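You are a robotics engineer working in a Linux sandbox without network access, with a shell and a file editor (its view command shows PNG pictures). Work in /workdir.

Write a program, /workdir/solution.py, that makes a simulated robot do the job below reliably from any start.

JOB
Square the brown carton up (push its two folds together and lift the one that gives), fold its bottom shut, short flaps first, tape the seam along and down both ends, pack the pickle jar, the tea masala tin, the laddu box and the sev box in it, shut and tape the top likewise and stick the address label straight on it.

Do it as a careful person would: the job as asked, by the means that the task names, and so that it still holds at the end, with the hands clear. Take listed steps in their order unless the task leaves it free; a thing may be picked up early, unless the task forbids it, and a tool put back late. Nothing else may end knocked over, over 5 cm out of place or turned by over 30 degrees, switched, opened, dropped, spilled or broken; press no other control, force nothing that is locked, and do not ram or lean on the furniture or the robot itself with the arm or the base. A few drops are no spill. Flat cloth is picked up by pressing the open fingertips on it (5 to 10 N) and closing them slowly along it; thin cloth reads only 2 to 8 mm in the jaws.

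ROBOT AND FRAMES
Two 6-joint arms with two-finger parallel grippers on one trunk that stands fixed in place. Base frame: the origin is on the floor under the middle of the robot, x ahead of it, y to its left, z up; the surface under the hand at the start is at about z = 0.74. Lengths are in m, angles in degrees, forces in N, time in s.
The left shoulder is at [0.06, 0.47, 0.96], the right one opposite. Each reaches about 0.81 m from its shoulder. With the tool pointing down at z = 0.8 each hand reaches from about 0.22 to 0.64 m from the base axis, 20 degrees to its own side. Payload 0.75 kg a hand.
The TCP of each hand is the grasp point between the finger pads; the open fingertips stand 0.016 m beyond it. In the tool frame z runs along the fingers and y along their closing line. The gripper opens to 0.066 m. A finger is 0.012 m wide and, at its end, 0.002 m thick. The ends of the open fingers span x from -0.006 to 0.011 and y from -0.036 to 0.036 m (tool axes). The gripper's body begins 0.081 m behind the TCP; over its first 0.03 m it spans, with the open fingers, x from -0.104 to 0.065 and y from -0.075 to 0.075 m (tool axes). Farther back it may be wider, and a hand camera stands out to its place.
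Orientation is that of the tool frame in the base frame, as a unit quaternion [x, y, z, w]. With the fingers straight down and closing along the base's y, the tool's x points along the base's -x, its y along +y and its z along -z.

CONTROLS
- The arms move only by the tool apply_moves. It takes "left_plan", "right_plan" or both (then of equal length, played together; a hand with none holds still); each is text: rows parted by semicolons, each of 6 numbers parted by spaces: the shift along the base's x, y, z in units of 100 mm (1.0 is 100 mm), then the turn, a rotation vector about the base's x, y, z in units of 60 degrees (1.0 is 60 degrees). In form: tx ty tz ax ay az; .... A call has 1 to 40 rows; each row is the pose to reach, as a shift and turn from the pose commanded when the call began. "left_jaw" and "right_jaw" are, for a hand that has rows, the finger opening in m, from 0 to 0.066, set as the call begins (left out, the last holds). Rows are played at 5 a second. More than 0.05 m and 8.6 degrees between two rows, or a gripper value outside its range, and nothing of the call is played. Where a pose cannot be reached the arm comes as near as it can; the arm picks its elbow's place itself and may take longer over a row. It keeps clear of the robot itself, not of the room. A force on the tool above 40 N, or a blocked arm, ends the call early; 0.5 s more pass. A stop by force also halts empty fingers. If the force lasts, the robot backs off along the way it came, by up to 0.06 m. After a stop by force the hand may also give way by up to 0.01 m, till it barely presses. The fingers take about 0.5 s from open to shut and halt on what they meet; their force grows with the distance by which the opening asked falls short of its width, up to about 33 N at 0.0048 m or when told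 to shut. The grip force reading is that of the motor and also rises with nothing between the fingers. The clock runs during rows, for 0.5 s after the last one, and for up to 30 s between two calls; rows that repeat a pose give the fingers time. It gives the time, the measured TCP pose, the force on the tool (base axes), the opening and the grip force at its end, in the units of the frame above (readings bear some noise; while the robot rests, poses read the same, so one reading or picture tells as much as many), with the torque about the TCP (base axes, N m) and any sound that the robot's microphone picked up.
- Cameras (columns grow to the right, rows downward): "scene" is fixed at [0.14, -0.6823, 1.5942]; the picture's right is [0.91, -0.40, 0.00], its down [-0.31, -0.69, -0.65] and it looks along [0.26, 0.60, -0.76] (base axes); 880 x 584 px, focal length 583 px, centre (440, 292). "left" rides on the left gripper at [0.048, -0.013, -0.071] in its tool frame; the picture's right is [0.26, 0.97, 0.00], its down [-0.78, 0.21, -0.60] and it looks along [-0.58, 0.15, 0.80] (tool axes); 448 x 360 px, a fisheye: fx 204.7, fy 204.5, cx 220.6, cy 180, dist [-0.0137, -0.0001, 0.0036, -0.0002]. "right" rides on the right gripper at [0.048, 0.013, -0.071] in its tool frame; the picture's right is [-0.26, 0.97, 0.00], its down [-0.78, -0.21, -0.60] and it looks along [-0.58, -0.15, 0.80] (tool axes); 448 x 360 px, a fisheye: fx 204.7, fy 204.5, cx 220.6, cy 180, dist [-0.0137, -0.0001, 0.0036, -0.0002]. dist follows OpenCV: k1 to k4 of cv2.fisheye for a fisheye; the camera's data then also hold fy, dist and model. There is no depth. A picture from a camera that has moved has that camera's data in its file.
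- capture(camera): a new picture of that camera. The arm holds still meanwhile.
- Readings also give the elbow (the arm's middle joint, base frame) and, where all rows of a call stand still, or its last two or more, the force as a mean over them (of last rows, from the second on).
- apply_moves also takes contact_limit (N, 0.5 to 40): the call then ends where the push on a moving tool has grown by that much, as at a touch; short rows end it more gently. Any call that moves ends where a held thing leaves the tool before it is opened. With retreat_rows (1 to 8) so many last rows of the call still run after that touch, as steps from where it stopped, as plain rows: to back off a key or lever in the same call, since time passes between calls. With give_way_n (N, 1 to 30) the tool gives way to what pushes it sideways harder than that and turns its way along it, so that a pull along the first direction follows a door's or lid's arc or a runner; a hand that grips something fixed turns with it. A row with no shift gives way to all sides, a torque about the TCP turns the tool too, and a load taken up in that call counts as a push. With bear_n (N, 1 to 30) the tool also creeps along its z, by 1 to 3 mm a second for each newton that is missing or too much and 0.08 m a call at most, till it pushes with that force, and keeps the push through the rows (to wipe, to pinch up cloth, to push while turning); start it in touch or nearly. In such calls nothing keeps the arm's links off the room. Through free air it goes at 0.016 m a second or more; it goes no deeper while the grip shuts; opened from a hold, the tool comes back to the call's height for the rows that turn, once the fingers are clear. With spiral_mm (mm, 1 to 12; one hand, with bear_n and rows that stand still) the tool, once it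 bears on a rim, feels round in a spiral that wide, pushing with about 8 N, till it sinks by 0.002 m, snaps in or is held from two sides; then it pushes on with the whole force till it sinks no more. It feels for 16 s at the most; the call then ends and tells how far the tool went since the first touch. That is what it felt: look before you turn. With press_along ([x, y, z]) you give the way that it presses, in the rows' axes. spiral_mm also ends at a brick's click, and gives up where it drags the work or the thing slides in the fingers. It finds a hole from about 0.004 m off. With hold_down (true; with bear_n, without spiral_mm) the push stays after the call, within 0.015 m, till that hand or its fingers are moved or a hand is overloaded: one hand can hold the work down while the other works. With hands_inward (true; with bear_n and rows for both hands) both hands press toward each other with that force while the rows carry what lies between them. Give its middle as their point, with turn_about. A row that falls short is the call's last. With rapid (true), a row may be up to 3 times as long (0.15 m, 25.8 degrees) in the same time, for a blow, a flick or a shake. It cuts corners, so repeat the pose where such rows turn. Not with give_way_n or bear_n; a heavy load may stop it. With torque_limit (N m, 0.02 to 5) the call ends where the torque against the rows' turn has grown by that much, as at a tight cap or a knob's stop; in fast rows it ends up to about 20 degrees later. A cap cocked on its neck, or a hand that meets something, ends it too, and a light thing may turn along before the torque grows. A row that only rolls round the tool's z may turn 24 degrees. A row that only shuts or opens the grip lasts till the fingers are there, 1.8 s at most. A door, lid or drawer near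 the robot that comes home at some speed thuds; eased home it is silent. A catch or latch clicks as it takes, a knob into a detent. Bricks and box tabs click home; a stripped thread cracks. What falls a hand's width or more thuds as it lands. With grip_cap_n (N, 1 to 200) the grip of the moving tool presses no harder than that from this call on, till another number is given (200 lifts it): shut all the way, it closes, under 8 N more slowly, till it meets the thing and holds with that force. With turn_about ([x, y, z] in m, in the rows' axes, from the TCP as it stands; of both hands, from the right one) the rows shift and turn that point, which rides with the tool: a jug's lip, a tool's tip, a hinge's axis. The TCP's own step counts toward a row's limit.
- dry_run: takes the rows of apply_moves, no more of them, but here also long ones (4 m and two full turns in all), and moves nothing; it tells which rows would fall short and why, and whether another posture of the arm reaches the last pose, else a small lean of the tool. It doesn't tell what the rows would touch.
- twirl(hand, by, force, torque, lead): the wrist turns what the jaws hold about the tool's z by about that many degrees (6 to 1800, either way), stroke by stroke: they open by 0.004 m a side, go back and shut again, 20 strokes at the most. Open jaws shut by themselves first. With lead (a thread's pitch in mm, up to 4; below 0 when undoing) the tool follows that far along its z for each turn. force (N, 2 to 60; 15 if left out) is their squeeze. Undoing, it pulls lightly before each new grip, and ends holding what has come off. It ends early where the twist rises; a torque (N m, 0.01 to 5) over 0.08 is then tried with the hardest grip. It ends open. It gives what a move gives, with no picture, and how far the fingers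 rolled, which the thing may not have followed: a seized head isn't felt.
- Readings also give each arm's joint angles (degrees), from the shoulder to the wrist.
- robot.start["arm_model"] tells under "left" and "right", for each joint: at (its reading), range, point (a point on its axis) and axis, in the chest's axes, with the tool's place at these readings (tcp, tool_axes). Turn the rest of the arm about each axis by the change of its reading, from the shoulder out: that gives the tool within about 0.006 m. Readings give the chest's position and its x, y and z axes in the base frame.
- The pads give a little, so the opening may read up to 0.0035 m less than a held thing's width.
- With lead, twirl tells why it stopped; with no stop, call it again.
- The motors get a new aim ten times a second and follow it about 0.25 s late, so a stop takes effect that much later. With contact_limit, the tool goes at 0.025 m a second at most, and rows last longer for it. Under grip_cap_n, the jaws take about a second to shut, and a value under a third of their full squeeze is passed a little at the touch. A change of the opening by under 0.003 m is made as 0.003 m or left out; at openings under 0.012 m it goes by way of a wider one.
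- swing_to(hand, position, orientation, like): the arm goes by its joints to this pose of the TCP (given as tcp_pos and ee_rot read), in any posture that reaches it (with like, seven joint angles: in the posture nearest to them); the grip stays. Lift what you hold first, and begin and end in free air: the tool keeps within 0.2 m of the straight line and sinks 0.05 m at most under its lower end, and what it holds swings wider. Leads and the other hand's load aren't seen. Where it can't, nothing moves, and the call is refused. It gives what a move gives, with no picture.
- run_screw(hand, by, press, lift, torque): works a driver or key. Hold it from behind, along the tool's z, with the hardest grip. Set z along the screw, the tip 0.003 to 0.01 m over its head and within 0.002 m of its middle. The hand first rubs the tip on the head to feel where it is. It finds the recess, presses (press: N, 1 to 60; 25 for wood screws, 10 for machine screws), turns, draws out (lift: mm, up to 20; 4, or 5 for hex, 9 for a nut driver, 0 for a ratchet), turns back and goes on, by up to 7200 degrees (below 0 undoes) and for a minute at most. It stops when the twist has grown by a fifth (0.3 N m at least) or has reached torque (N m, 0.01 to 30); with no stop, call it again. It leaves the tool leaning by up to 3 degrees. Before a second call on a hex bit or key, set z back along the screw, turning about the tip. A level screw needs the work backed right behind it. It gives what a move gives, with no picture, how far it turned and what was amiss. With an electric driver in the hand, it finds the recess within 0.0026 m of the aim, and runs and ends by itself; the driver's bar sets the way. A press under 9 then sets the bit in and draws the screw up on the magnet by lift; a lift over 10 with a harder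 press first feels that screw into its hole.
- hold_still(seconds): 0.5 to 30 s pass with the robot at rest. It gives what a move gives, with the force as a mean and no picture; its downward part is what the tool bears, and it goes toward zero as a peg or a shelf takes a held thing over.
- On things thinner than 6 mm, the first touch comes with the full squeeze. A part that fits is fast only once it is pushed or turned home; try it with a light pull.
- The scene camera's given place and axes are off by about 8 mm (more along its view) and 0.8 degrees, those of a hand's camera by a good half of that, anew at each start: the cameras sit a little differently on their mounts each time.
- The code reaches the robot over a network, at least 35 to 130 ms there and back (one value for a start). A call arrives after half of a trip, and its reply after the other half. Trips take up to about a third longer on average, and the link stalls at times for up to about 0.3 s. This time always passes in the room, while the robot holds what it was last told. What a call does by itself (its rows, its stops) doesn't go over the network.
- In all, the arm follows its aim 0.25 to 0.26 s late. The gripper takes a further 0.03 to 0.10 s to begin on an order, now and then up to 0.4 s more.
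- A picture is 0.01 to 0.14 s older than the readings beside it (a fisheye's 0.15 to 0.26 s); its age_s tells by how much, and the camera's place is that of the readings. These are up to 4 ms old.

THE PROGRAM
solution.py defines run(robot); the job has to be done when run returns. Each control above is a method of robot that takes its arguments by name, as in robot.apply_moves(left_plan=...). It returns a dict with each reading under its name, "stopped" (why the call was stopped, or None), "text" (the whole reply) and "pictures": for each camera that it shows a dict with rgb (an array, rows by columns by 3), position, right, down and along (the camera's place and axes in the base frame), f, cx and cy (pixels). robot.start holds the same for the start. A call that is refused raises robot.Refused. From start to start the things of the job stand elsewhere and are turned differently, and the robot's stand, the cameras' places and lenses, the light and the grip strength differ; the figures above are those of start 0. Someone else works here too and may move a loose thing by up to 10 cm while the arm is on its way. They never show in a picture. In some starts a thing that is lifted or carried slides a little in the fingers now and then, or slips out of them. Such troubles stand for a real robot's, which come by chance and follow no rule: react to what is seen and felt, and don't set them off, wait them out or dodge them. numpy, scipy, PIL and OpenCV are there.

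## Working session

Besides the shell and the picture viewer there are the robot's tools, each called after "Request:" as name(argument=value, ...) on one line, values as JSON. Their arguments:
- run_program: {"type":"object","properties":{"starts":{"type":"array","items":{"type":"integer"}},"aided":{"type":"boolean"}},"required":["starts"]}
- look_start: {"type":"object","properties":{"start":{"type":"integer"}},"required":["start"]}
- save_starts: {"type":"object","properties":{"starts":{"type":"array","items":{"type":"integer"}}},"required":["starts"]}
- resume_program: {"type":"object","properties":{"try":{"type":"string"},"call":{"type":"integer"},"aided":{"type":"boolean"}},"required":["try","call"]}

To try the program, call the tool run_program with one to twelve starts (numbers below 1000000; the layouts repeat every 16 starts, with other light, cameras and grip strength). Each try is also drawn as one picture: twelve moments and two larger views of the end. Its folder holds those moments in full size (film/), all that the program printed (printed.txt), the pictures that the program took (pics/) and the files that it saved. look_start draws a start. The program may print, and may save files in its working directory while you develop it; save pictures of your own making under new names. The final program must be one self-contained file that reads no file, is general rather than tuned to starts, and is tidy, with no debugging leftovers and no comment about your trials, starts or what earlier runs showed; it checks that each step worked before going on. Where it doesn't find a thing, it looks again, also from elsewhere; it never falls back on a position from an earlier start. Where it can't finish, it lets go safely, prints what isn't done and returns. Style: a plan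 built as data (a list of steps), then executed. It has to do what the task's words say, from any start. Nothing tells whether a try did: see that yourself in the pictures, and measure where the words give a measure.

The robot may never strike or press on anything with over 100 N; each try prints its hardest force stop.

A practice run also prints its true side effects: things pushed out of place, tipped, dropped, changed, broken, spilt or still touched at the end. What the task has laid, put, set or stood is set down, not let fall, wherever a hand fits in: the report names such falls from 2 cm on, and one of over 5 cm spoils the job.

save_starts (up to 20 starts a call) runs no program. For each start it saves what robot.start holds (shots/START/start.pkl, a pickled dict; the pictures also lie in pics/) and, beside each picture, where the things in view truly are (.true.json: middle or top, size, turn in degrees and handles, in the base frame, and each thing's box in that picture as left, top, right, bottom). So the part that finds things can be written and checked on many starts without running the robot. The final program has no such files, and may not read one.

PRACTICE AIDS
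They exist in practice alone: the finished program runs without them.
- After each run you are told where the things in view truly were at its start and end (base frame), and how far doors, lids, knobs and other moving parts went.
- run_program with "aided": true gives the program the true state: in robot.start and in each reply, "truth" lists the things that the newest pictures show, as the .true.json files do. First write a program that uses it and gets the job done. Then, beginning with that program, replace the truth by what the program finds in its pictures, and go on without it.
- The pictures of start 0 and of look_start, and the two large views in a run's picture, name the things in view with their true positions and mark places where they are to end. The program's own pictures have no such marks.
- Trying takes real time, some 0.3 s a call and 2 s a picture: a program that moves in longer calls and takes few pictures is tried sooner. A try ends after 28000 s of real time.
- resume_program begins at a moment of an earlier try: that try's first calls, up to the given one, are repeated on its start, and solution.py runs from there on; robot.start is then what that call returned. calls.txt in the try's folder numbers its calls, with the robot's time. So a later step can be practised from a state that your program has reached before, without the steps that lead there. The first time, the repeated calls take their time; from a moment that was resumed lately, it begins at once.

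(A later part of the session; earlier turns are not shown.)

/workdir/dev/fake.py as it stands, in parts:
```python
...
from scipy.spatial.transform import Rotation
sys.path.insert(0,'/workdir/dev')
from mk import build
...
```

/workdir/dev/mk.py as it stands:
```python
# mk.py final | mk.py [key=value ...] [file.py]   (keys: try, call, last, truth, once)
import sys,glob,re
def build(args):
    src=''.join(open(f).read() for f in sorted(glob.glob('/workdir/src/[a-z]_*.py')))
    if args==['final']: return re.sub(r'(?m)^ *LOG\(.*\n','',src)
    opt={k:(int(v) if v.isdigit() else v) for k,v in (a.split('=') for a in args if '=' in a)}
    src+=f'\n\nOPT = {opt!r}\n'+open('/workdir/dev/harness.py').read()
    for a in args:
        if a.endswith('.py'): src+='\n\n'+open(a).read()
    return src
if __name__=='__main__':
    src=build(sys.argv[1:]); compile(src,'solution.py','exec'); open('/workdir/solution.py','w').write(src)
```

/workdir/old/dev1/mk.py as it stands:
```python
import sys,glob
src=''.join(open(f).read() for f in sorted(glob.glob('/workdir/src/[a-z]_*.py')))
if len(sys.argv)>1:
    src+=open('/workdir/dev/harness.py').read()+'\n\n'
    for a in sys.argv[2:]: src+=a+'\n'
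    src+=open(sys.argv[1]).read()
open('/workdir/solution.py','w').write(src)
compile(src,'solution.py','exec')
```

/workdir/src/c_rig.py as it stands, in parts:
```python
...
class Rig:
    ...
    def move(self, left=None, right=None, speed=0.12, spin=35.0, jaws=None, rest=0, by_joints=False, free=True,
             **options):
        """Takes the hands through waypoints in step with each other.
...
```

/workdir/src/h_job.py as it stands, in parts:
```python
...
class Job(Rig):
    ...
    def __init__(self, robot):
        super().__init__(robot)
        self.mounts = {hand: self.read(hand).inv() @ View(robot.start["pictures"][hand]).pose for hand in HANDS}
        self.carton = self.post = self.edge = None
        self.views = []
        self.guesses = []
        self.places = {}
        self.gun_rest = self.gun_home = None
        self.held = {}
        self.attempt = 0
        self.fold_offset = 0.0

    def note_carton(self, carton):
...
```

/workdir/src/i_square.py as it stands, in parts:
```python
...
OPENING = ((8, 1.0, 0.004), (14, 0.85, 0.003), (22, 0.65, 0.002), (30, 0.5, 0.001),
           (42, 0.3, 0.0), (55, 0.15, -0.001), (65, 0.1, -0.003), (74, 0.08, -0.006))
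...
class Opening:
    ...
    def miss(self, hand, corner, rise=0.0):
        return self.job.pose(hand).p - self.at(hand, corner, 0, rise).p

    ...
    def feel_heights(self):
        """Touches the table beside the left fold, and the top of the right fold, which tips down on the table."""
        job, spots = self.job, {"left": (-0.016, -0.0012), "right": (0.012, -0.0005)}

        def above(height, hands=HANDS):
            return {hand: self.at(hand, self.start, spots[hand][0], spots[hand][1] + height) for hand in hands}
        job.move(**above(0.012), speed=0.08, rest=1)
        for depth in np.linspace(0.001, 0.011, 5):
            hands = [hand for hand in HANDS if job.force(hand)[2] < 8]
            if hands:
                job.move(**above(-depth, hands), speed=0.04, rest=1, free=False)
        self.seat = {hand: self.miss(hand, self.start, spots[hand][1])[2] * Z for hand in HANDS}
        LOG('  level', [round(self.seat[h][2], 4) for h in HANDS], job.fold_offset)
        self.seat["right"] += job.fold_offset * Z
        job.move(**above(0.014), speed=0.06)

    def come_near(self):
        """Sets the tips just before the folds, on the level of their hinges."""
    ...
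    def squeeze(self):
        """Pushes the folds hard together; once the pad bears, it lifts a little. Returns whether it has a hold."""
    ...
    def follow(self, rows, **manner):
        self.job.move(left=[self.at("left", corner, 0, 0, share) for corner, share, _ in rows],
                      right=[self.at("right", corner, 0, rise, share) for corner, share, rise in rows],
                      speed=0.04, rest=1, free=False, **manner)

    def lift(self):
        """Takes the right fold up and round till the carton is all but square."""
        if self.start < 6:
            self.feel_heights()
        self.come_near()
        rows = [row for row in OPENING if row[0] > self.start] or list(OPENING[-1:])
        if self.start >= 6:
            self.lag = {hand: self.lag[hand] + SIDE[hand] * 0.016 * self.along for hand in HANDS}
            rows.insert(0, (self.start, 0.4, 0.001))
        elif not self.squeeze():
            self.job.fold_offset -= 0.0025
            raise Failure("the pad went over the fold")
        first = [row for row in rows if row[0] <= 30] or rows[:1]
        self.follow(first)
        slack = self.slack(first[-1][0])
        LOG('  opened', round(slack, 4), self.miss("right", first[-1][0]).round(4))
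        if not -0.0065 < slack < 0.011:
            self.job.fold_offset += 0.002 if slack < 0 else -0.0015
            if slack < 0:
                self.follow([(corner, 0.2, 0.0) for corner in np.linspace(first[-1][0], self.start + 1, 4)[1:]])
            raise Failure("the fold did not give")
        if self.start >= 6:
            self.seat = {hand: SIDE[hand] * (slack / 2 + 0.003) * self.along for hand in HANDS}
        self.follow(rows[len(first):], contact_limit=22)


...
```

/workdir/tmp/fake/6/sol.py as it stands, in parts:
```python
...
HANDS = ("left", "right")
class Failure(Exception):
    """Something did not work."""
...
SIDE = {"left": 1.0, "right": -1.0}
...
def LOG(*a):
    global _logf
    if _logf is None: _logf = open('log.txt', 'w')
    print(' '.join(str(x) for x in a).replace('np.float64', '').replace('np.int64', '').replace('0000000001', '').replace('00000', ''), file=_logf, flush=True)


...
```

```bash
cd /workdir; awk '/^== 2 /,0' runs/087_start70/log.txt | sed -n '/track \[81\]/,/track \[103\]/p' | cut -c1-150;  awk '/^== 2 /,0' runs/087_start69/log.txt | sed -n '/track \[82\]/,/track \[101\]/p' | tail -14| cut -c1-150; awk '/^== 2 /,0' runs/087_start68/log.txt | sed -n '/opened/,/track \[79\]/p' | cut -c1-150;  awk '/^== 2 /,0' runs/084_start36/log.txt | sed -n '/opened/,/track/p' | cut -c1-150 | head -36
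```

```text
  track [81] (445 -83 -99.6 th60.8 n0 f0 l0 r0 R90) q0.62 0.3s true (445 -69 -98.8 th61.4 n0 f0 l0 r0 R90)
   mv 82 ('l', [0, 1, 1, 0, 0, 0], [-4, 2, 1]) ('r', [-2, -1, 0, 0, 0, 0], [0, 0, 1])
   mv 83 ('l', [2, -2, 1, 0, 0, 0], [-4, 3, 2]) ('r', [-1, 1, 0, 0, 0, 0], [1, 0, 2])
   mv 84 ('l', [0, 1, 0, 0, 0, 0], [-2, 2, 0]) ('r', [1, 0, 0, 0, 0, 0], [-3, -2, 1])
  misses [-0.0004  0.0019]
   mv 85 ('l', [-1, 3, 1, 0, 0, 0], [5, -3, -2]) ('r', [2, -2, 0, 0, 0, 0], [3, 4, -1])
   mv 86 ('l', [2, -3, 0, 0, -1, 0], [-2, 2, 1]) ('r', [-2, 2, -2, 0, 0, 0], [-1, -1, 2])
   mv 87 ('l', [-2, 2, -1, 0, 0, 0], [-4, 4, 1]) ('r', [1, 1, 1, 0, 0, 0], [-4, -2, -1])
  misses [-0.0007  0.0013]
   mv 88 ('l', [0, 3, 1, 0, 0, 0], [4, -2, -2]) ('r', [1, -1, 3, 0, 0, 0], [4, 1, -1])
   mv 89 ('l', [-1, -1, -2, 0, 0, 0], [-4, 2, 1]) ('r', [-2, 1, -1, 0, 0, 0], [2, 0, 2])
   mv 90 ('l', [-1, 0, 0, 0, 0, 0], [-4, 3, 1]) ('r', [1, -1, 1, 0, 0, 0], [-3, -2, 0])
  misses [0.0008 0.    ]
   mv 91 ('l', [-1, 2, -1, 0, 0, 0], [-4, 4, 2]) ('r', [2, -1, 0, 0, 0, 0], [-4, -3, -1])
  opened 0.0109 [ 0.003   0.0054 -0.0003]
   mv 92 ('l', [1, 3, -1, 0, 0, 0], [-3, 6, 4]) ('r', [3, -4, -2, 0, 0, 0], [-7, -8, 3])
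   mv 93 ('l', [7, 11, -9, 1, 1, 1], [0, 7, -5])
   mv 94 ('l', [21, 18, 9, 0, -1, 2], [5, 15, 4]) ('r', [7, -13, -2, -1, 0, -1], [-9, -17, 5])
   mv 95 ('l', [3, 4, -4, 1, 0, 0], [5, -2, -3])
   mv 96 ('l', [0, -9, 11, -1, 0, 0], [2, -1, 0])
   mv 97 ('r', [6, 1, 6, 0, -1, 0], [-4, -6, 8])
   mv 98 ('r', [6, 1, 10, 1, -1, 0], [-4, -6, 11])
   mv 100 ('r', [3, -1, 1, 0, 0, 0], [0, 0, -3])
  choose vantage left 0.0198 (0, 0, 150, 0) 
  choose vantage right 0.0197 (0, 0, -150, 0) 
   mv 101 ('l', [1, 0, -7, 0, 0, 0], [-4, 4, 0]) ('r', [1, 2, 1, 0, 0, 1], [4, 3, 0])
  track [103] (471 14 -99.9 th76.0 n0 f0 l0 r0 R90) q0.42 0.4s true (466 30 -98.9 th67.1 n0 f0 l0 r0 R90)
  opened 0.0043 [0.003  0.0028 0.003 ]
   mv 90 ('l', [2, 5, -1, 0, 0, 0], [-5, 11, 5]) ('r', [6, -4, 7, 0, 0, 0], [-4, -13, 10])
   mv 91 ('l', [4, 11, -3, 1, 0, 0], [-3, 14, -2])
   mv 92 ('l', [16, 19, 0, 1, 0, 2], [2, 25, 3]) ('r', [18, -22, 6, -1, -1, -2], [-9, -31, 18])
   mv 93 ('l', [4, 4, 0, 0, 0, 1], [3, 4, -1])
  [94] heard thud
   mv 94 ('l', [-2, -7, 6, -1, 0, -1], [3, -1, 1])
   mv 95 ('r', [3, 2, 4, 0, -1, 0], [-1, -1, 3])
   mv 96 ('r', [3, 2, 3, 0, -1, 0], [-2, -1, 3])
   mv 98 ('r', [4, 0, 2, 0, 0, 0], [0, 0, -3])
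  choose vantage left 0.0197 (0, 0, 150, 0) 
  choose vantage right 0.0197 (0, 0, -150, 0) 
   mv 99 ('l', [0, 0, -9, 1, 1, 0], [-2, 3, -1]) ('r', [-1, -1, -1, 0, 1, 0], [4, 2, 0])
  track [101] (409 -29 -89.8 th87.7 n0 f0 l0 r0 R90) q0.72 0.4s true (410 -26 -90.4 th87.6 n1 f0 l1 r0 R90)
  opened 0.0021 [0.0069 0.0041 0.0041]
   mv 68 ('l', [0, 3, -1, 0, 0, 0], [3, 0, -1]) ('r', [3, 1, 5, 0, 0, 0], [-3, -6, 5])
   mv 69 ('l', [0, 9, -6, 1, 1, 0], [-2, 10, -1])
   mv 70 ('l', [5, 11, -4, 0, 1, 2], [0, 14, 3]) ('r', [10, -8, 6, 0, -1, -1], [-6, -18, 11])
  [71] heard thud
   mv 71 ('l', [0, 3, -5, 1, 1, 0], [2, -3, -2])
   mv 72 ('l', [2, -5, 6, -1, 0, 0], [2, -1, -1])
   mv 73 ('r', [4, 4, 7, 1, -1, 0], [-2, -2, 6])
   mv 74 ('r', [3, 4, 7, 0, -1, 0], [-1, -1, 4])
   mv 76 ('r', [3, 2, 2, 0, 0, 0], [-1, 0, -1])
  choose vantage left 0.0197 (0, 0, 150, 0) 
  choose vantage right 0.0197 (0, 0, -150, 0) 
   mv 77 ('l', [-3, 1, -5, 0, 0, 0], [-2, 3, 0]) ('r', [-1, 2, 1, 1, 0, 1], [1, 2, -2])
  track [79] (384 -7 -82.4 th86.2 n0 f0 l0 r0 R90) q0.76 0.4s true (391 -9 -82.1 th86.3 n1 f0 l0 r0 R90)
  opened 0.001 [0.0052 0.0023 0.0041]
   mv 59 ('l', [-1, 2, -2, 0, 1, 1], [4, -2, 3]) ('r', [4, 1, 7, 1, 0, 0], [-3, -8, 8])
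   mv 60 ('l', [-2, 4, -4, 1, 1, 0], [0, 4, 0])
   mv 61 ('l', [3, 10, 1, 0, 0, 0], [1, 15, 9]) ('r', [9, -3, 8, 1, -1, -1], [-3, -12, 10])
   mv 62 ('l', [-3, 3, -5, 1, 1, 0], [3, -3, -4])
   mv 63 ('l', [3, -3, 7, -1, 0, 0], [2, 0, -2])
   mv 64 ('r', [1, 0, -3, 0, 0, 0], [-3, -3, 1])
   mv 66 ('r', [3, 0, -1, 0, 0, 0], [-1, 2, -2])
  choose vantage left 0.0197 (0, 0, 150, 0) 
  choose vantage right 0.0197 (0, 0, -150, 0) 
   mv 67 ('l', [-1, -1, -6, 0, 0, 0], [-2, 3, -1]) ('r', [0, 2, 1, 0, 0, 1], [0, 0, -2])
  track [69] (375 44 -82.2 th35.9 n0 f0 l0 r0 R90) q0.72 0.3s true (382 44 -81.9 th35.5 n0 f0 l0 r0 R90)
  opened 0.0089 [-0.002   0.0047 -0.0018]
   mv 85 ('l', [-1, 1, -2, 0, 1, 0], [4, -3, 1]) ('r', [1, 1, -2, 0, 0, 0], [-3, -4, 1])
   mv 86 ('l', [-2, 1, -2, 0, 1, 0], [1, 1, -3])
   mv 87 ('l', [-3, 3, -4, 1, 1, 0], [3, -3, -2]) ('r', [0, 0, -1, 0, 0, 0], [-2, -3, 0])
   mv 88 ('l', [-2, 1, -5, 0, 1, 0], [2, -2, -1])
   mv 89 ('l', [3, -3, 5, -1, 0, 0], [0, 0, -2])
   mv 90 ('r', [0, -1, -3, 0, 0, 0], [-3, -4, 0])
   mv 92 ('r', [2, -1, 1, 0, 0, 0], [0, 0, -2])
  choose vantage left 0.0197 (0, 0, 150, 0) 
  choose vantage right 0.0197 (0, 0, -150, 0) 
   mv 93 ('l', [1, 0, -3, 0, 0, 0], [1, 2, 0]) ('r', [0, 2, 0, 0, 0, 1], [4, 4, 1])
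  track [95] (378 31 -81.2 th27.8 n0 f0 l0 r0 R90) q0.71 0.4s true (385 30 -81.0 th27.5 n0 f0 l0 r0 R90)
  opened 0.0019 [0.0027 0.0005 0.0001]
   mv 111 ('l', [-1, 3, -2, 0, 0, 0], [3, -3, -2]) ('r', [3, 0, 5, 0, -1, -1], [-4, -8, 9])
   mv 112 ('l', [0, 2, -4, 1, 0, 0], [0, 0, -3])
   mv 113 ('l', [2, 9, -4, 1, 1, 0], [0, 10, 4]) ('r', [6, -2, 8, 0, -1, -1], [-5, -10, 12])
   mv 114 ('l', [-2, 3, -6, 1, 1, 0], [2, -3, -2])
   mv 115 ('l', [3, -2, 6, -1, 0, 0], [2, 0, 0])
   mv 116 ('r', [2, 8, 15, 2, -1, -1], [-1, 3, 11])
   mv 118 ('r', [4, -1, -1, 0, 0, 0], [0, 0, -2])
  choose vantage left 0.0197 (0, 0, 150, 0) 
  choose vantage right 0.0197 (0, 0, -150, 0) 
   mv 119 ('l', [0, -1, -6, 0, 0, 0], [-2, 3, -1]) ('r', [-1, 2, 0, 0, 0, 1], [2, 4, 1])
  track [121] (388 -16 -79.2 th77.2 n0 f0 l0 r0 R90) q0.65 0.4s true (394 -16 -79.5 th76.5 n0 f0 l0 r0 R90)
```

```bash
cd /workdir; cat > /tmp/e.py <<'E'
import sys; sys.path.insert(0,'/workdir/dev'); from ed import sub
sub('i_square.py', '''        self.seat = {hand: self.miss(hand, self.start, spots[hand][1])[2] * Z for hand in HANDS}
        LOG('  level', [round(self.seat[h][2], 4) for h in HANDS], job.fold_offset)
        self.seat["right"] += job.fold_offset * Z
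        job.move(**above(0.014), speed=0.06)
''', '''        self.seat = {hand: self.miss(hand, self.start, spots[hand][1])[2] * Z for hand in HANDS}
        LOG('  level', [round(self.seat[h][2], 4) for h in HANDS], job.fold_offset)
        job.fold_level = self.seat["right"][2]
        self.seat["right"] += job.fold_offset * Z
        job.move(**above(0.014), speed=0.06)
''')
sub('i_square.py', '''        if self.start < 6:
            self.feel_heights()
        self.come_near()
        rows = [row for row in OPENING if row[0] > self.start] or list(OPENING[-1:])
        if self.start >= 6:
            self.lag = {hand: self.lag[hand] + SIDE[hand] * 0.016 * self.along for hand in HANDS}
            rows.insert(0, (self.start, 0.4, 0.001))
        elif not self.squeeze():
            self.job.fold_offset -= 0.0025
            raise Failure("the pad went over the fold")
''', '''        job, flat = self.job, self.start < 6
        if flat:
            self.feel_heights()
        else:
            self.seat["right"] = (job.fold_level + (0.002, 0.002, 0.0035, 0.0005, 0.002)[job.attempt]) * Z
        self.come_near()
        rows = [row for row in OPENING if row[0] > self.start] or list(OPENING[-1:])
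        if not flat:
            self.lag = {hand: self.lag[hand] + SIDE[hand] * 0.016 * self.along for hand in HANDS}
            rows.insert(0, (self.start, 0.4, 0.0))
        elif not self.squeeze():
            job.fold_offset -= 0.0025
            raise Failure("the pad went over the fold")
''')
sub('i_square.py', '''        if not -0.0065 < slack < 0.011:
            self.job.fold_offset += 0.002 if slack < 0 else -0.0015
''', '''        if slack < -0.0065 or flat and slack > 0.011:
            job.fold_offset += 0.002 if slack < 0 else -0.0015
''')
sub('i_square.py', '''        if self.start >= 6:
            self.seat = {hand: SIDE[hand] * (slack / 2 + 0.003) * self.along for hand in HANDS}
        self.follow(rows[len(first):], contact_limit=22)
''', '''        if not flat:
            self.seat["left"] = min(slack / 2 + 0.001, 0.005) * self.along
            self.seat["right"] = job.fold_level * Z - self.seat["left"]
        self.follow(rows[len(first):], contact_limit=22)
        if self.miss("right", 74, -0.006)[2] < 0.001:
            raise Failure("the pad has lost the fold")
''')
sub('h_job.py', "        self.fold_offset = 0.0\n", "        self.fold_level = self.fold_offset = 0.0\n")
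E
python3 /tmp/e.py; for d in runs/08[1-7]_start*; do echo -n "$(awk '/^== 2 /,/^== 3 /' $d/log.txt | grep -A1 opened | grep mv | sed -E "s/.*\('r', \[[-0-9]+, [-0-9]+, ([-0-9]+).*/\1/" | tr '\n' ' ')| "; done
```

```text
7 | 8 | 6 | 5 | 6 | 6 | 8 | 7 | 7 | 9 | | 7 | 5 | 5 | 4 | 6 | 6 | 7 | 7 | 7 | 7 | 6 | 6 | 6 | 8 | 7 -2 5 | 8 | 8 | 7 | -2 4 | 7 | 5 | 8 | 6 | 7 | 6 | 6 | 4 | 5 | 4 | 7 | 6 | 8 | 5 | 8 | 5 | 6 | 8 | -3 4 | 6 | 6    mv 96 ('l', [1, 0, 0, 1, 0, 0], [0, 1, -3])    mv 131 ('l', [0, 1, 1, 1, 0, 0], [-1, 0, -3])    mv 163 ('l', [1, 1, -2, 1, 0, 0], [0, 2, -1])    mv 192 ('l', [1, 3, -2, 0, 0, 0], [-1, 2, -2]) | 6 | | 7 0 8 | 8 11 | 5 | 7 7 | 6 -2 | 
```

```bash
cd /workdir; cp -r src old/src_088; python3 dev/mk.py
```

```text
(no output)
```

Request:
run_program(starts=[64,74,68,82,67,85,71,73,78,76,75,86], aided=true)

```text
start 64: the program ran to its end; ended at 652 s after 286 calls; force stops 0; side effects: none; picture: runs/088_start64/film.png
truly, at the start (base frame, m): pickle jar middle [0.555, 0.392, 0.78], turned -71.0 degrees; brown carton inside top [0.425, -0.029, 0.813], turned -79.0 degrees; tea masala tin middle [0.573, 0.298, 0.779], turned -85.0 degrees; laddu box middle [0.454, 0.372, 0.764], turned -76.0 degrees; sev box middle [0.472, 0.277, 0.766], turned -76.0 degrees; address label middle [0.427, -0.499, 0.815], turned -95.0 degrees; brown carton left bottom flap middle [0.381, -0.002, 0.748], turned to 0.0 degrees (shut 90.0, open 0.0); brown carton front bottom flap middle [0.384, -0.037, 0.742], turned to 0.0 degrees (shut 90.0, open 0.0); brown carton back bottom flap middle [0.411, -0.174, 0.751], turned to 0.0 degrees (shut 90.0, open 0.0); yellow tray middle [0.51, 0.334, 0.746], turned -79.0 degrees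; brown carton left wall middle [0.46, 0.013, 0.748], turned to 2.0 degrees (shut 90.0, open 0.0); brown carton right bottom flap middle [0.421, -0.208, 0.744], turned to -0.0 degrees (shut 90.0, open 0.0); brown carton back wall middle [0.493, -0.159, 0.751], turned to 178.0 degrees (shut 90.0, open 0.0); brown carton left top flap middle [0.538, 0.029, 0.748], turned to 0.0 degrees (shut 90.0, open 0.0); brown carton front top flap middle [0.549, -0.005, 0.742], turned to 0.0 degrees (shut 90.0, open 0.0); brown carton back top flap middle [0.575, -0.143, 0.751], turned to 0.0 degrees (shut 90.0, open 0.0)
truly, at the end (base frame, m): brown carton middle [0.611, 0.017, 0.79], turned -91.0 degrees; pickle jar middle [0.555, 0.392, 0.78], turned -71.0 degrees; tea masala tin middle [0.573, 0.298, 0.779], turned -85.0 degrees; laddu box middle [0.454, 0.372, 0.764], turned -76.0 degrees; sev box middle [0.472, 0.279, 0.766], turned -76.0 degrees; address label middle [0.427, -0.499, 0.815], turned -95.0 degrees; label feeder middle [0.453, -0.501, 0.777], turned -95.0 degrees; red tape gun middle [0.495, -0.327, 0.769], turned -3.0 degrees; yellow tray middle [0.51, 0.334, 0.746], turned -79.0 degrees; brown carton left top flap middle [0.541, 0.124, 0.87], turned to 0.7 degrees (shut 90.0, open 0.0); brown carton right top flap middle [0.537, -0.089, 0.87], turned to 0.4 degrees (shut 90.0, open 0.0); brown carton left wall middle [0.541, 0.125, 0.79], turned to 89.7 degrees (shut 90.0, open 0.0)
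truly, parts that move: brown carton left bottom flap turns from 90 (shut) to 0 (open) degrees: 0 at the start, -1 to 96.2 on the way, 89.7 at the end; brown carton front bottom flap turns from 90 (shut) to 0 (open) degrees: 0 at the start, -1.1 to 90 on the way, 89.9 at the end; brown carton back bottom flap turns from 90 (shut) to 0 (open) degrees: 0 at the start, -0.9 to 90.2 on the way, 89.8 at the end; brown carton left wall turns from 90 (shut) to 0 (open) degrees: 2 at the start, 2 to 132.7 on the way, 89.7 at the end; brown carton right bottom flap turns from 90 (shut) to 0 (open) degrees: -0 at the start, -1.8 to 130.4 on the way, 89.7 at the end; brown carton back wall turns from 90 (shut) to 0 (open) degrees: 178 at the start, 47.3 to 178 on the way, 90.3 at the end; brown carton left top flap turns from 90 (shut) to 0 (open) degrees: 0 at the start, 0 to 0.8 on the way, 0.7 at the end; brown carton front top flap turns from 90 (shut) to 0 (open) degrees: 0 at the start, 0 to 7.3 on the way, 1 at the end
Stopped, as a short flap was missed. Not done: stand it on its bottom; spread the short flaps; spread the long flaps; pack the pickle jar; pack the tea masala tin; pack the laddu box; pack the sev box; see that all is packed; raise the long flaps; raise the short flaps; clear the place for taping the top; bring the carton to the tape gun for its top; fold the top's short flaps; fold the top's long flaps; tape the top; put the tape gun back; stick the label on; press the label down; take the hands away

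start 74: the program ran to its end; ended at 240 s after 169 calls; force stops 0; side effects: none; picture: runs/088_start74/film.png
truly, at the start (base frame, m): brown carton middle [0.39, -0.073, 0.742], turned -72.0 degrees; pickle jar middle [0.533, 0.308, 0.78], turned -97.0 degrees; brown carton inside top [0.35, -0.086, 0.813], turned -72.0 degrees; tea masala tin middle [0.507, 0.215, 0.779], turned -111.0 degrees; laddu box middle [0.433, 0.335, 0.764], turned -102.0 degrees; sev box middle [0.408, 0.242, 0.766], turned -102.0 degrees; address label middle [0.412, -0.55, 0.815], turned -108.0 degrees; brown carton back bottom flap middle [0.355, -0.232, 0.751], turned to 0.0 degrees (shut 90.0, open 0.0); brown carton front bottom flap middle [0.311, -0.099, 0.742], turned to 0.0 degrees (shut 90.0, open 0.0); brown carton left wall middle [0.38, -0.04, 0.748], turned to 2.0 degrees (shut 90.0, open 0.0); brown carton left bottom flap middle [0.304, -0.065, 0.748], turned to 0.0 degrees (shut 90.0, open 0.0); brown carton left top flap middle [0.455, -0.015, 0.748], turned to 0.0 degrees (shut 90.0, open 0.0); brown carton back wall middle [0.434, -0.206, 0.751], turned to 178.0 degrees (shut 90.0, open 0.0); brown carton right bottom flap middle [0.369, -0.264, 0.744], turned to -0.0 degrees (shut 90.0, open 0.0); yellow tray middle [0.467, 0.276, 0.746], turned -105.0 degrees; brown carton front top flap middle [0.47, -0.047, 0.742], turned to 0.0 degrees (shut 90.0, open 0.0)
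truly, at the end (base frame, m): brown carton middle [0.39, -0.073, 0.742], turned -72.0 degrees; pickle jar middle [0.533, 0.308, 0.78], turned -97.0 degrees; brown carton inside top [0.35, -0.086, 0.813], turned -72.0 degrees; tea masala tin middle [0.507, 0.215, 0.779], turned -111.0 degrees; laddu box middle [0.433, 0.335, 0.764], turned -102.0 degrees; sev box middle [0.408, 0.242, 0.766], turned -102.0 degrees; address label middle [0.412, -0.55, 0.815], turned -108.0 degrees; red tape gun middle [0.411, -0.389, 0.769], turned -6.0 degrees; label feeder middle [0.437, -0.558, 0.777], turned -108.0 degrees; brown carton right bottom flap middle [0.369, -0.264, 0.744], turned to -0.0 degrees (shut 90.0, open 0.0); brown carton back bottom flap middle [0.355, -0.232, 0.751], turned to 0.0 degrees (shut 90.0, open 0.0); yellow tray middle [0.467, 0.276, 0.746], turned -105.0 degrees; brown carton back wall middle [0.434, -0.206, 0.751], turned to 178.0 degrees (shut 90.0, open 0.0); brown carton right top flap middle [0.521, -0.214, 0.744], turned to -0.0 degrees (shut 90.0, open 0.0); brown carton back top flap middle [0.514, -0.18, 0.751], turned to 0.0 degrees (shut 90.0, open 0.0); brown carton front bottom flap middle [0.311, -0.099, 0.742], turned to 0.0 degrees (shut 90.0, open 0.0)
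truly, parts that move: brown carton back bottom flap turns from 90 (shut) to 0 (open) degrees: 0 at the start, 0 to 0 on the way, 0 at the end; brown carton front bottom flap turns from 90 (shut) to 0 (open) degrees: 0 at the start, 0 to 0 on the way, 0 at the end; brown carton left wall turns from 90 (shut) to 0 (open) degrees: 2 at the start, 2 to 2 on the way, 2 at the end; brown carton left bottom flap turns from 90 (shut) to 0 (open) degrees: 0 at the start, 0 to 0 on the way, 0 at the end; brown carton left top flap turns from 90 (shut) to 0 (open) degrees: 0 at the start, 0 to 0 on the way, 0 at the end; brown carton back wall turns from 90 (shut) to 0 (open) degrees: 178 at the start, 178 to 178 on the way, 178 at the end; brown carton right bottom flap turns from 90 (shut) to 0 (open) degrees: -0 at the start, -0 to -0 on the way, -0 at the end; brown carton front top flap turns from 90 (shut) to 0 (open) degrees: 0 at the start, 0 to 0 on the way, 0 at the end
Stopped, as the laddu box can't be found. Not done: find the other things; square the carton up; stand it bottom up; clear the place for taping the bottom; bring the carton to the tape gun for its bottom; fold the bottom's short flaps; fold the bottom's long flaps; tape the bottom; tip the carton over; stand it on its bottom; spread the short flaps; spread the long flaps; pack the pickle jar; pack the tea masala tin; pack the laddu box; pack the sev box; see that all is packed; raise the long flaps; raise the short flaps; clear the place for taping the top; bring the carton to the tape gun for its top; fold the top's short flaps; fold the top's long flaps; tape the top; put the tape gun back; stick the label on; press the label down; take the hands away

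start 68: the program ran to its end; ended at 1120 s after 483 calls; force stops 0; side effects: none; picture: runs/088_start68/film.png
truly, at the start (base frame, m): brown carton middle [0.367, 0.077, 0.742], turned -79.0 degrees; pickle jar middle [0.462, 0.375, 0.78], turned -164.0 degrees; brown carton inside top [0.326, 0.069, 0.813], turned -79.0 degrees; tea masala tin middle [0.367, 0.362, 0.779], turned -178.0 degrees; laddu box middle [0.449, 0.477, 0.764], turned -169.0 degrees; sev box middle [0.354, 0.464, 0.766], turned -169.0 degrees; address label middle [0.387, -0.401, 0.815], turned -85.0 degrees; brown carton back wall middle [0.393, -0.061, 0.751], turned to 178.0 degrees (shut 90.0, open 0.0); brown carton back bottom flap middle [0.31, -0.076, 0.751], turned to 0.0 degrees (shut 90.0, open 0.0); brown carton front bottom flap middle [0.285, 0.061, 0.742], turned to 0.0 degrees (shut 90.0, open 0.0); brown carton left wall middle [0.361, 0.111, 0.748], turned to 2.0 degrees (shut 90.0, open 0.0); brown carton left bottom flap middle [0.282, 0.096, 0.748], turned to 0.0 degrees (shut 90.0, open 0.0); brown carton back top flap middle [0.475, -0.046, 0.751], turned to 0.0 degrees (shut 90.0, open 0.0); brown carton front top flap middle [0.45, 0.092, 0.742], turned to 0.0 degrees (shut 90.0, open 0.0); brown carton left top flap middle [0.439, 0.126, 0.748], turned to 0.0 degrees (shut 90.0, open 0.0); yellow tray middle [0.408, 0.423, 0.746], turned -172.0 degrees
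truly, at the end (base frame, m): brown carton middle [0.432, 0.004, 0.79], turned -18.0 degrees; address label middle [0.406, -0.086, 0.84], turned -106.0 degrees; label feeder middle [0.413, -0.398, 0.777], turned -84.0 degrees; yellow tray middle [0.408, 0.423, 0.746], turned -172.0 degrees; red tape gun middle [0.413, -0.25, 0.769], turned -2.0 degrees; brown carton back wall middle [0.388, -0.133, 0.79], turned to 90.3 degrees (shut 90.0, open 0.0); brown carton back top flap middle [0.399, -0.099, 0.838], turned to 89.8 degrees (shut 90.0, open 0.0); folded yellow t-shirt middle [0.433, -0.709, 0.77], turned -89.0 degrees; folded yellow t-shirt middle [0.437, -0.705, 0.75], turned -91.0 degrees; brown carton right top flap middle [0.477, -0.087, 0.834], turned to 89.9 degrees (shut 90.0, open 0.0); brown carton left top flap middle [0.342, -0.043, 0.834], turned to 89.9 degrees (shut 90.0, open 0.0); brown carton front top flap middle [0.421, -0.03, 0.838], turned to 90.2 degrees (shut 90.0, open 0.0)
truly, parts that move: brown carton back wall turns from 90 (shut) to 0 (open) degrees: 178 at the start, 45 to 178 on the way, 90.3 at the end; brown carton back bottom flap turns from 90 (shut) to 0 (open) degrees: 0 at the start, -0.9 to 90.3 on the way, 90 at the end; brown carton front bottom flap turns from 90 (shut) to 0 (open) degrees: 0 at the start, -1.8 to 90.3 on the way, 90 at the end; brown carton left wall turns from 90 (shut) to 0 (open) degrees: 2 at the start, 2 to 135 on the way, 89.7 at the end; brown carton left bottom flap turns from 90 (shut) to 0 (open) degrees: 0 at the start, -0.3 to 131.8 on the way, 89.7 at the end; brown carton back top flap turns from 90 (shut) to 0 (open) degrees: 0 at the start, -76.5 to 90.3 on the way, 89.8 at the end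; brown carton front top flap turns from 90 (shut) to 0 (open) degrees: 0 at the start, -77.7 to 90.3 on the way, 90.2 at the end; brown carton left top flap turns from 90 (shut) to 0 (open) degrees: 0 at the start, -84.2 to 101.2 on the way, 89.9 at the end

start 82: the program ran to its end; ended at 1117 s after 468 calls; force stops 0; side effects: none; picture: runs/088_start82/film.png
truly, at the start (base frame, m): brown carton middle [0.393, 0.153, 0.742], turned -62.0 degrees; pickle jar middle [0.377, 0.38, 0.78], turned 110.0 degrees; brown carton inside top [0.356, 0.133, 0.813], turned -62.0 degrees; tea masala tin middle [0.356, 0.474, 0.779], turned 96.0 degrees; laddu box middle [0.477, 0.402, 0.764], turned 105.0 degrees; sev box middle [0.457, 0.496, 0.766], turned 105.0 degrees; address label middle [0.44, -0.348, 0.815], turned -90.0 degrees; brown carton front bottom flap middle [0.319, 0.113, 0.742], turned to 0.0 degrees (shut 90.0, open 0.0); brown carton back bottom flap middle [0.385, -0.01, 0.751], turned to 0.0 degrees (shut 90.0, open 0.0); brown carton left bottom flap middle [0.306, 0.146, 0.748], turned to 0.0 degrees (shut 90.0, open 0.0); brown carton back wall middle [0.459, 0.029, 0.751], turned to 178.0 degrees (shut 90.0, open 0.0); brown carton left wall middle [0.377, 0.184, 0.748], turned to 2.0 degrees (shut 90.0, open 0.0); yellow tray middle [0.42, 0.439, 0.746], turned 102.0 degrees; brown carton front top flap middle [0.467, 0.192, 0.742], turned to 0.0 degrees (shut 90.0, open 0.0); brown carton left top flap middle [0.447, 0.221, 0.748], turned to 0.0 degrees (shut 90.0, open 0.0); brown carton back top flap middle [0.533, 0.069, 0.751], turned to 0.0 degrees (shut 90.0, open 0.0)
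truly, at the end (base frame, m): brown carton middle [0.438, 0.057, 0.79], turned -6.0 degrees; address label middle [0.42, -0.036, 0.84], turned -95.0 degrees; yellow tray middle [0.42, 0.439, 0.746], turned 102.0 degrees; label feeder middle [0.466, -0.347, 0.777], turned -89.0 degrees; folded yellow t-shirt middle [0.483, -0.659, 0.77], turned -89.0 degrees; folded yellow t-shirt middle [0.487, -0.655, 0.75], turned -91.0 degrees; red tape gun middle [0.448, -0.185, 0.769], turned 4.0 degrees; brown carton back wall middle [0.42, -0.085, 0.79], turned to 89.3 degrees (shut 90.0, open 0.0); brown carton back top flap middle [0.424, -0.05, 0.838], turned to 90.1 degrees (shut 90.0, open 0.0)
truly, parts that move: brown carton front bottom flap turns from 90 (shut) to 0 (open) degrees: 0 at the start, -2.3 to 90.4 on the way, 90 at the end; brown carton back bottom flap turns from 90 (shut) to 0 (open) degrees: 0 at the start, -0.4 to 90.3 on the way, 90 at the end; brown carton left bottom flap turns from 90 (shut) to 0 (open) degrees: 0 at the start, 0 to 131.9 on the way, 89.7 at the end; brown carton back wall turns from 90 (shut) to 0 (open) degrees: 178 at the start, 45.5 to 178 on the way, 89.3 at the end; brown carton left wall turns from 90 (shut) to 0 (open) degrees: 2 at the start, 2 to 134.5 on the way, 90.7 at the end; brown carton front top flap turns from 90 (shut) to 0 (open) degrees: 0 at the start, -80.4 to 90.3 on the way, 90.2 at the end; brown carton left top flap turns from 90 (shut) to 0 (open) degrees: 0 at the start, -80.9 to 101.4 on the way, 89.9 at the end; brown carton back top flap turns from 90 (shut) to 0 (open) degrees: 0 at the start, -82.2 to 90.3 on the way, 90.1 at the end

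start 67: the program ran to its end; ended at 580 s after 263 calls; force stops 0; side effects: none; picture: runs/088_start67/film.png
truly, at the start (base frame, m): brown carton middle [0.425, -0.01, 0.742], turned -90.0 degrees; pickle jar middle [0.368, 0.273, 0.78], turned 53.0 degrees; brown carton inside top [0.382, -0.01, 0.813], turned -90.0 degrees; tea masala tin middle [0.437, 0.341, 0.779], turned 39.0 degrees; laddu box middle [0.441, 0.2, 0.764], turned 48.0 degrees; sev box middle [0.509, 0.268, 0.766], turned 48.0 degrees; address label middle [0.393, -0.495, 0.815], turned -90.0 degrees; brown carton back bottom flap middle [0.341, -0.15, 0.751], turned to 0.0 degrees (shut 90.0, open 0.0); brown carton right bottom flap middle [0.345, -0.185, 0.744], turned to -0.0 degrees (shut 90.0, open 0.0); brown carton back wall middle [0.425, -0.15, 0.751], turned to 178.0 degrees (shut 90.0, open 0.0); brown carton front bottom flap middle [0.341, -0.01, 0.742], turned to 0.0 degrees (shut 90.0, open 0.0); brown carton right wall middle [0.424, -0.185, 0.744], turned to 2.0 degrees (shut 90.0, open 0.0); brown carton left bottom flap middle [0.345, 0.025, 0.748], turned to 0.0 degrees (shut 90.0, open 0.0); brown carton left wall middle [0.425, 0.025, 0.748], turned to 2.0 degrees (shut 90.0, open 0.0); brown carton back top flap middle [0.508, -0.15, 0.751], turned to 0.0 degrees (shut 90.0, open 0.0); brown carton right top flap middle [0.504, -0.185, 0.744], turned to -0.0 degrees (shut 90.0, open 0.0)
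truly, at the end (base frame, m): brown carton middle [0.409, -0.029, 0.79], turned -90.0 degrees; pickle jar middle [0.368, 0.273, 0.78], turned 53.0 degrees; brown carton inside top [0.337, -0.029, 0.748], turned -90.0 degrees; tea masala tin middle [0.437, 0.341, 0.779], turned 39.0 degrees; laddu box middle [0.441, 0.2, 0.764], turned 48.0 degrees; sev box middle [0.509, 0.268, 0.766], turned 48.0 degrees; address label middle [0.393, -0.495, 0.815], turned -90.0 degrees; label feeder middle [0.419, -0.495, 0.777], turned -90.0 degrees; brown carton right top flap middle [0.338, -0.163, 0.857], turned to -50.1 degrees (shut 90.0, open 0.0); red tape gun middle [0.461, -0.349, 0.769], turned -13.0 degrees; yellow tray middle [0.441, 0.268, 0.746], turned 45.0 degrees; brown carton left top flap middle [0.337, 0.103, 0.859], turned to -44.8 degrees (shut 90.0, open 0.0); brown carton right wall middle [0.337, -0.136, 0.79], turned to 90.2 degrees (shut 90.0, open 0.0); brown carton left wall middle [0.337, 0.078, 0.79], turned to 90.2 degrees (shut 90.0, open 0.0); brown carton right bottom flap middle [0.338, -0.1, 0.746], turned to 89.8 degrees (shut 90.0, open 0.0); brown carton back top flap middle [0.241, -0.029, 0.864], turned to -43.4 degrees (shut 90.0, open 0.0)
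truly, parts that move: brown carton back bottom flap turns from 90 (shut) to 0 (open) degrees: 0 at the start, 0 to 90.3 on the way, 90.1 at the end; brown carton right bottom flap turns from 90 (shut) to 0 (open) degrees: -0 at the start, -0.5 to 126.6 on the way, 89.8 at the end; brown carton back wall turns from 90 (shut) to 0 (open) degrees: 178 at the start, 45 to 178 on the way, 89.8 at the end; brown carton front bottom flap turns from 90 (shut) to 0 (open) degrees: 0 at the start, -2.5 to 90.3 on the way, 90.1 at the end; brown carton right wall turns from 90 (shut) to 0 (open) degrees: 2 at the start, 2 to 135 on the way, 90.2 at the end; brown carton left bottom flap turns from 90 (shut) to 0 (open) degrees: 0 at the start, -2 to 131.9 on the way, 89.8 at the end; brown carton left wall turns from 90 (shut) to 0 (open) degrees: 2 at the start, 2 to 135 on the way, 90.2 at the end; brown carton back top flap turns from 90 (shut) to 0 (open) degrees: 0 at the start, -81.1 to 1.5 on the way, -43.4 at the end
Stopped, as the left hand has no room. Not done: pack the pickle jar; pack the tea masala tin; pack the laddu box; pack the sev box; see that all is packed; raise the long flaps; raise the short flaps; clear the place for taping the top; bring the carton to the tape gun for its top; fold the top's short flaps; fold the top's long flaps; tape the top; put the tape gun back; stick the label on; press the label down; take the hands away

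start 85: the program ran to its end; ended at 865 s after 400 calls; force stops 0; side effects: none; picture: runs/088_start85/film.png
truly, at the start (base frame, m): brown carton middle [0.406, 0.037, 0.742], turned -87.0 degrees; pickle jar middle [0.531, 0.226, 0.78], turned 168.0 degrees; brown carton inside top [0.364, 0.035, 0.813], turned -87.0 degrees; tea masala tin middle [0.441, 0.259, 0.779], turned 154.0 degrees; laddu box middle [0.567, 0.323, 0.764], turned 163.0 degrees; sev box middle [0.476, 0.356, 0.766], turned 163.0 degrees; address label middle [0.383, -0.458, 0.815], turned -84.0 degrees; brown carton back bottom flap middle [0.33, -0.107, 0.751], turned to 0.0 degrees (shut 90.0, open 0.0); brown carton right bottom flap middle [0.336, -0.142, 0.744], turned to -0.0 degrees (shut 90.0, open 0.0); brown carton back wall middle [0.414, -0.102, 0.751], turned to 178.0 degrees (shut 90.0, open 0.0); brown carton right wall middle [0.416, -0.138, 0.744], turned to 2.0 degrees (shut 90.0, open 0.0); brown carton front bottom flap middle [0.323, 0.033, 0.742], turned to 0.0 degrees (shut 90.0, open 0.0); brown carton back top flap middle [0.498, -0.098, 0.751], turned to 0.0 degrees (shut 90.0, open 0.0); yellow tray middle [0.505, 0.294, 0.746], turned 160.0 degrees; brown carton left bottom flap middle [0.325, 0.068, 0.748], turned to 0.0 degrees (shut 90.0, open 0.0); brown carton left wall middle [0.404, 0.073, 0.748], turned to 2.0 degrees (shut 90.0, open 0.0)
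truly, at the end (base frame, m): brown carton middle [0.447, 0.038, 0.79], turned -92.0 degrees; pickle jar middle [0.41, 0.1, 0.783], turned -159.0 degrees; brown carton inside top [0.375, 0.04, 0.748], turned -92.0 degrees; tea masala tin middle [0.342, 0.102, 0.782], turned -119.0 degrees; laddu box middle [0.372, -0.031, 0.767], turned -91.0 degrees; sev box middle [0.378, 0.03, 0.766], turned 90.0 degrees; address label middle [0.383, -0.458, 0.815], turned -84.0 degrees; label feeder middle [0.409, -0.456, 0.777], turned -84.0 degrees; brown carton left top flap middle [0.379, 0.173, 0.858], turned to -47.1 degrees (shut 90.0, open 0.0); yellow tray middle [0.505, 0.294, 0.746], turned 160.0 degrees; brown carton left wall middle [0.378, 0.147, 0.79], turned to 89.9 degrees (shut 90.0, open 0.0); brown carton right top flap middle [0.372, -0.087, 0.864], turned to -33.9 degrees (shut 90.0, open 0.0); brown carton back top flap middle [0.297, 0.042, 0.873], turned to -10.5 degrees (shut 90.0, open 0.0); brown carton left bottom flap middle [0.377, 0.111, 0.745], turned to 89.7 degrees (shut 90.0, open 0.0); red tape gun middle [0.643, -0.365, 0.769], turned -22.0 degrees; brown carton right wall middle [0.372, -0.067, 0.79], turned to 89.9 degrees (shut 90.0, open 0.0)
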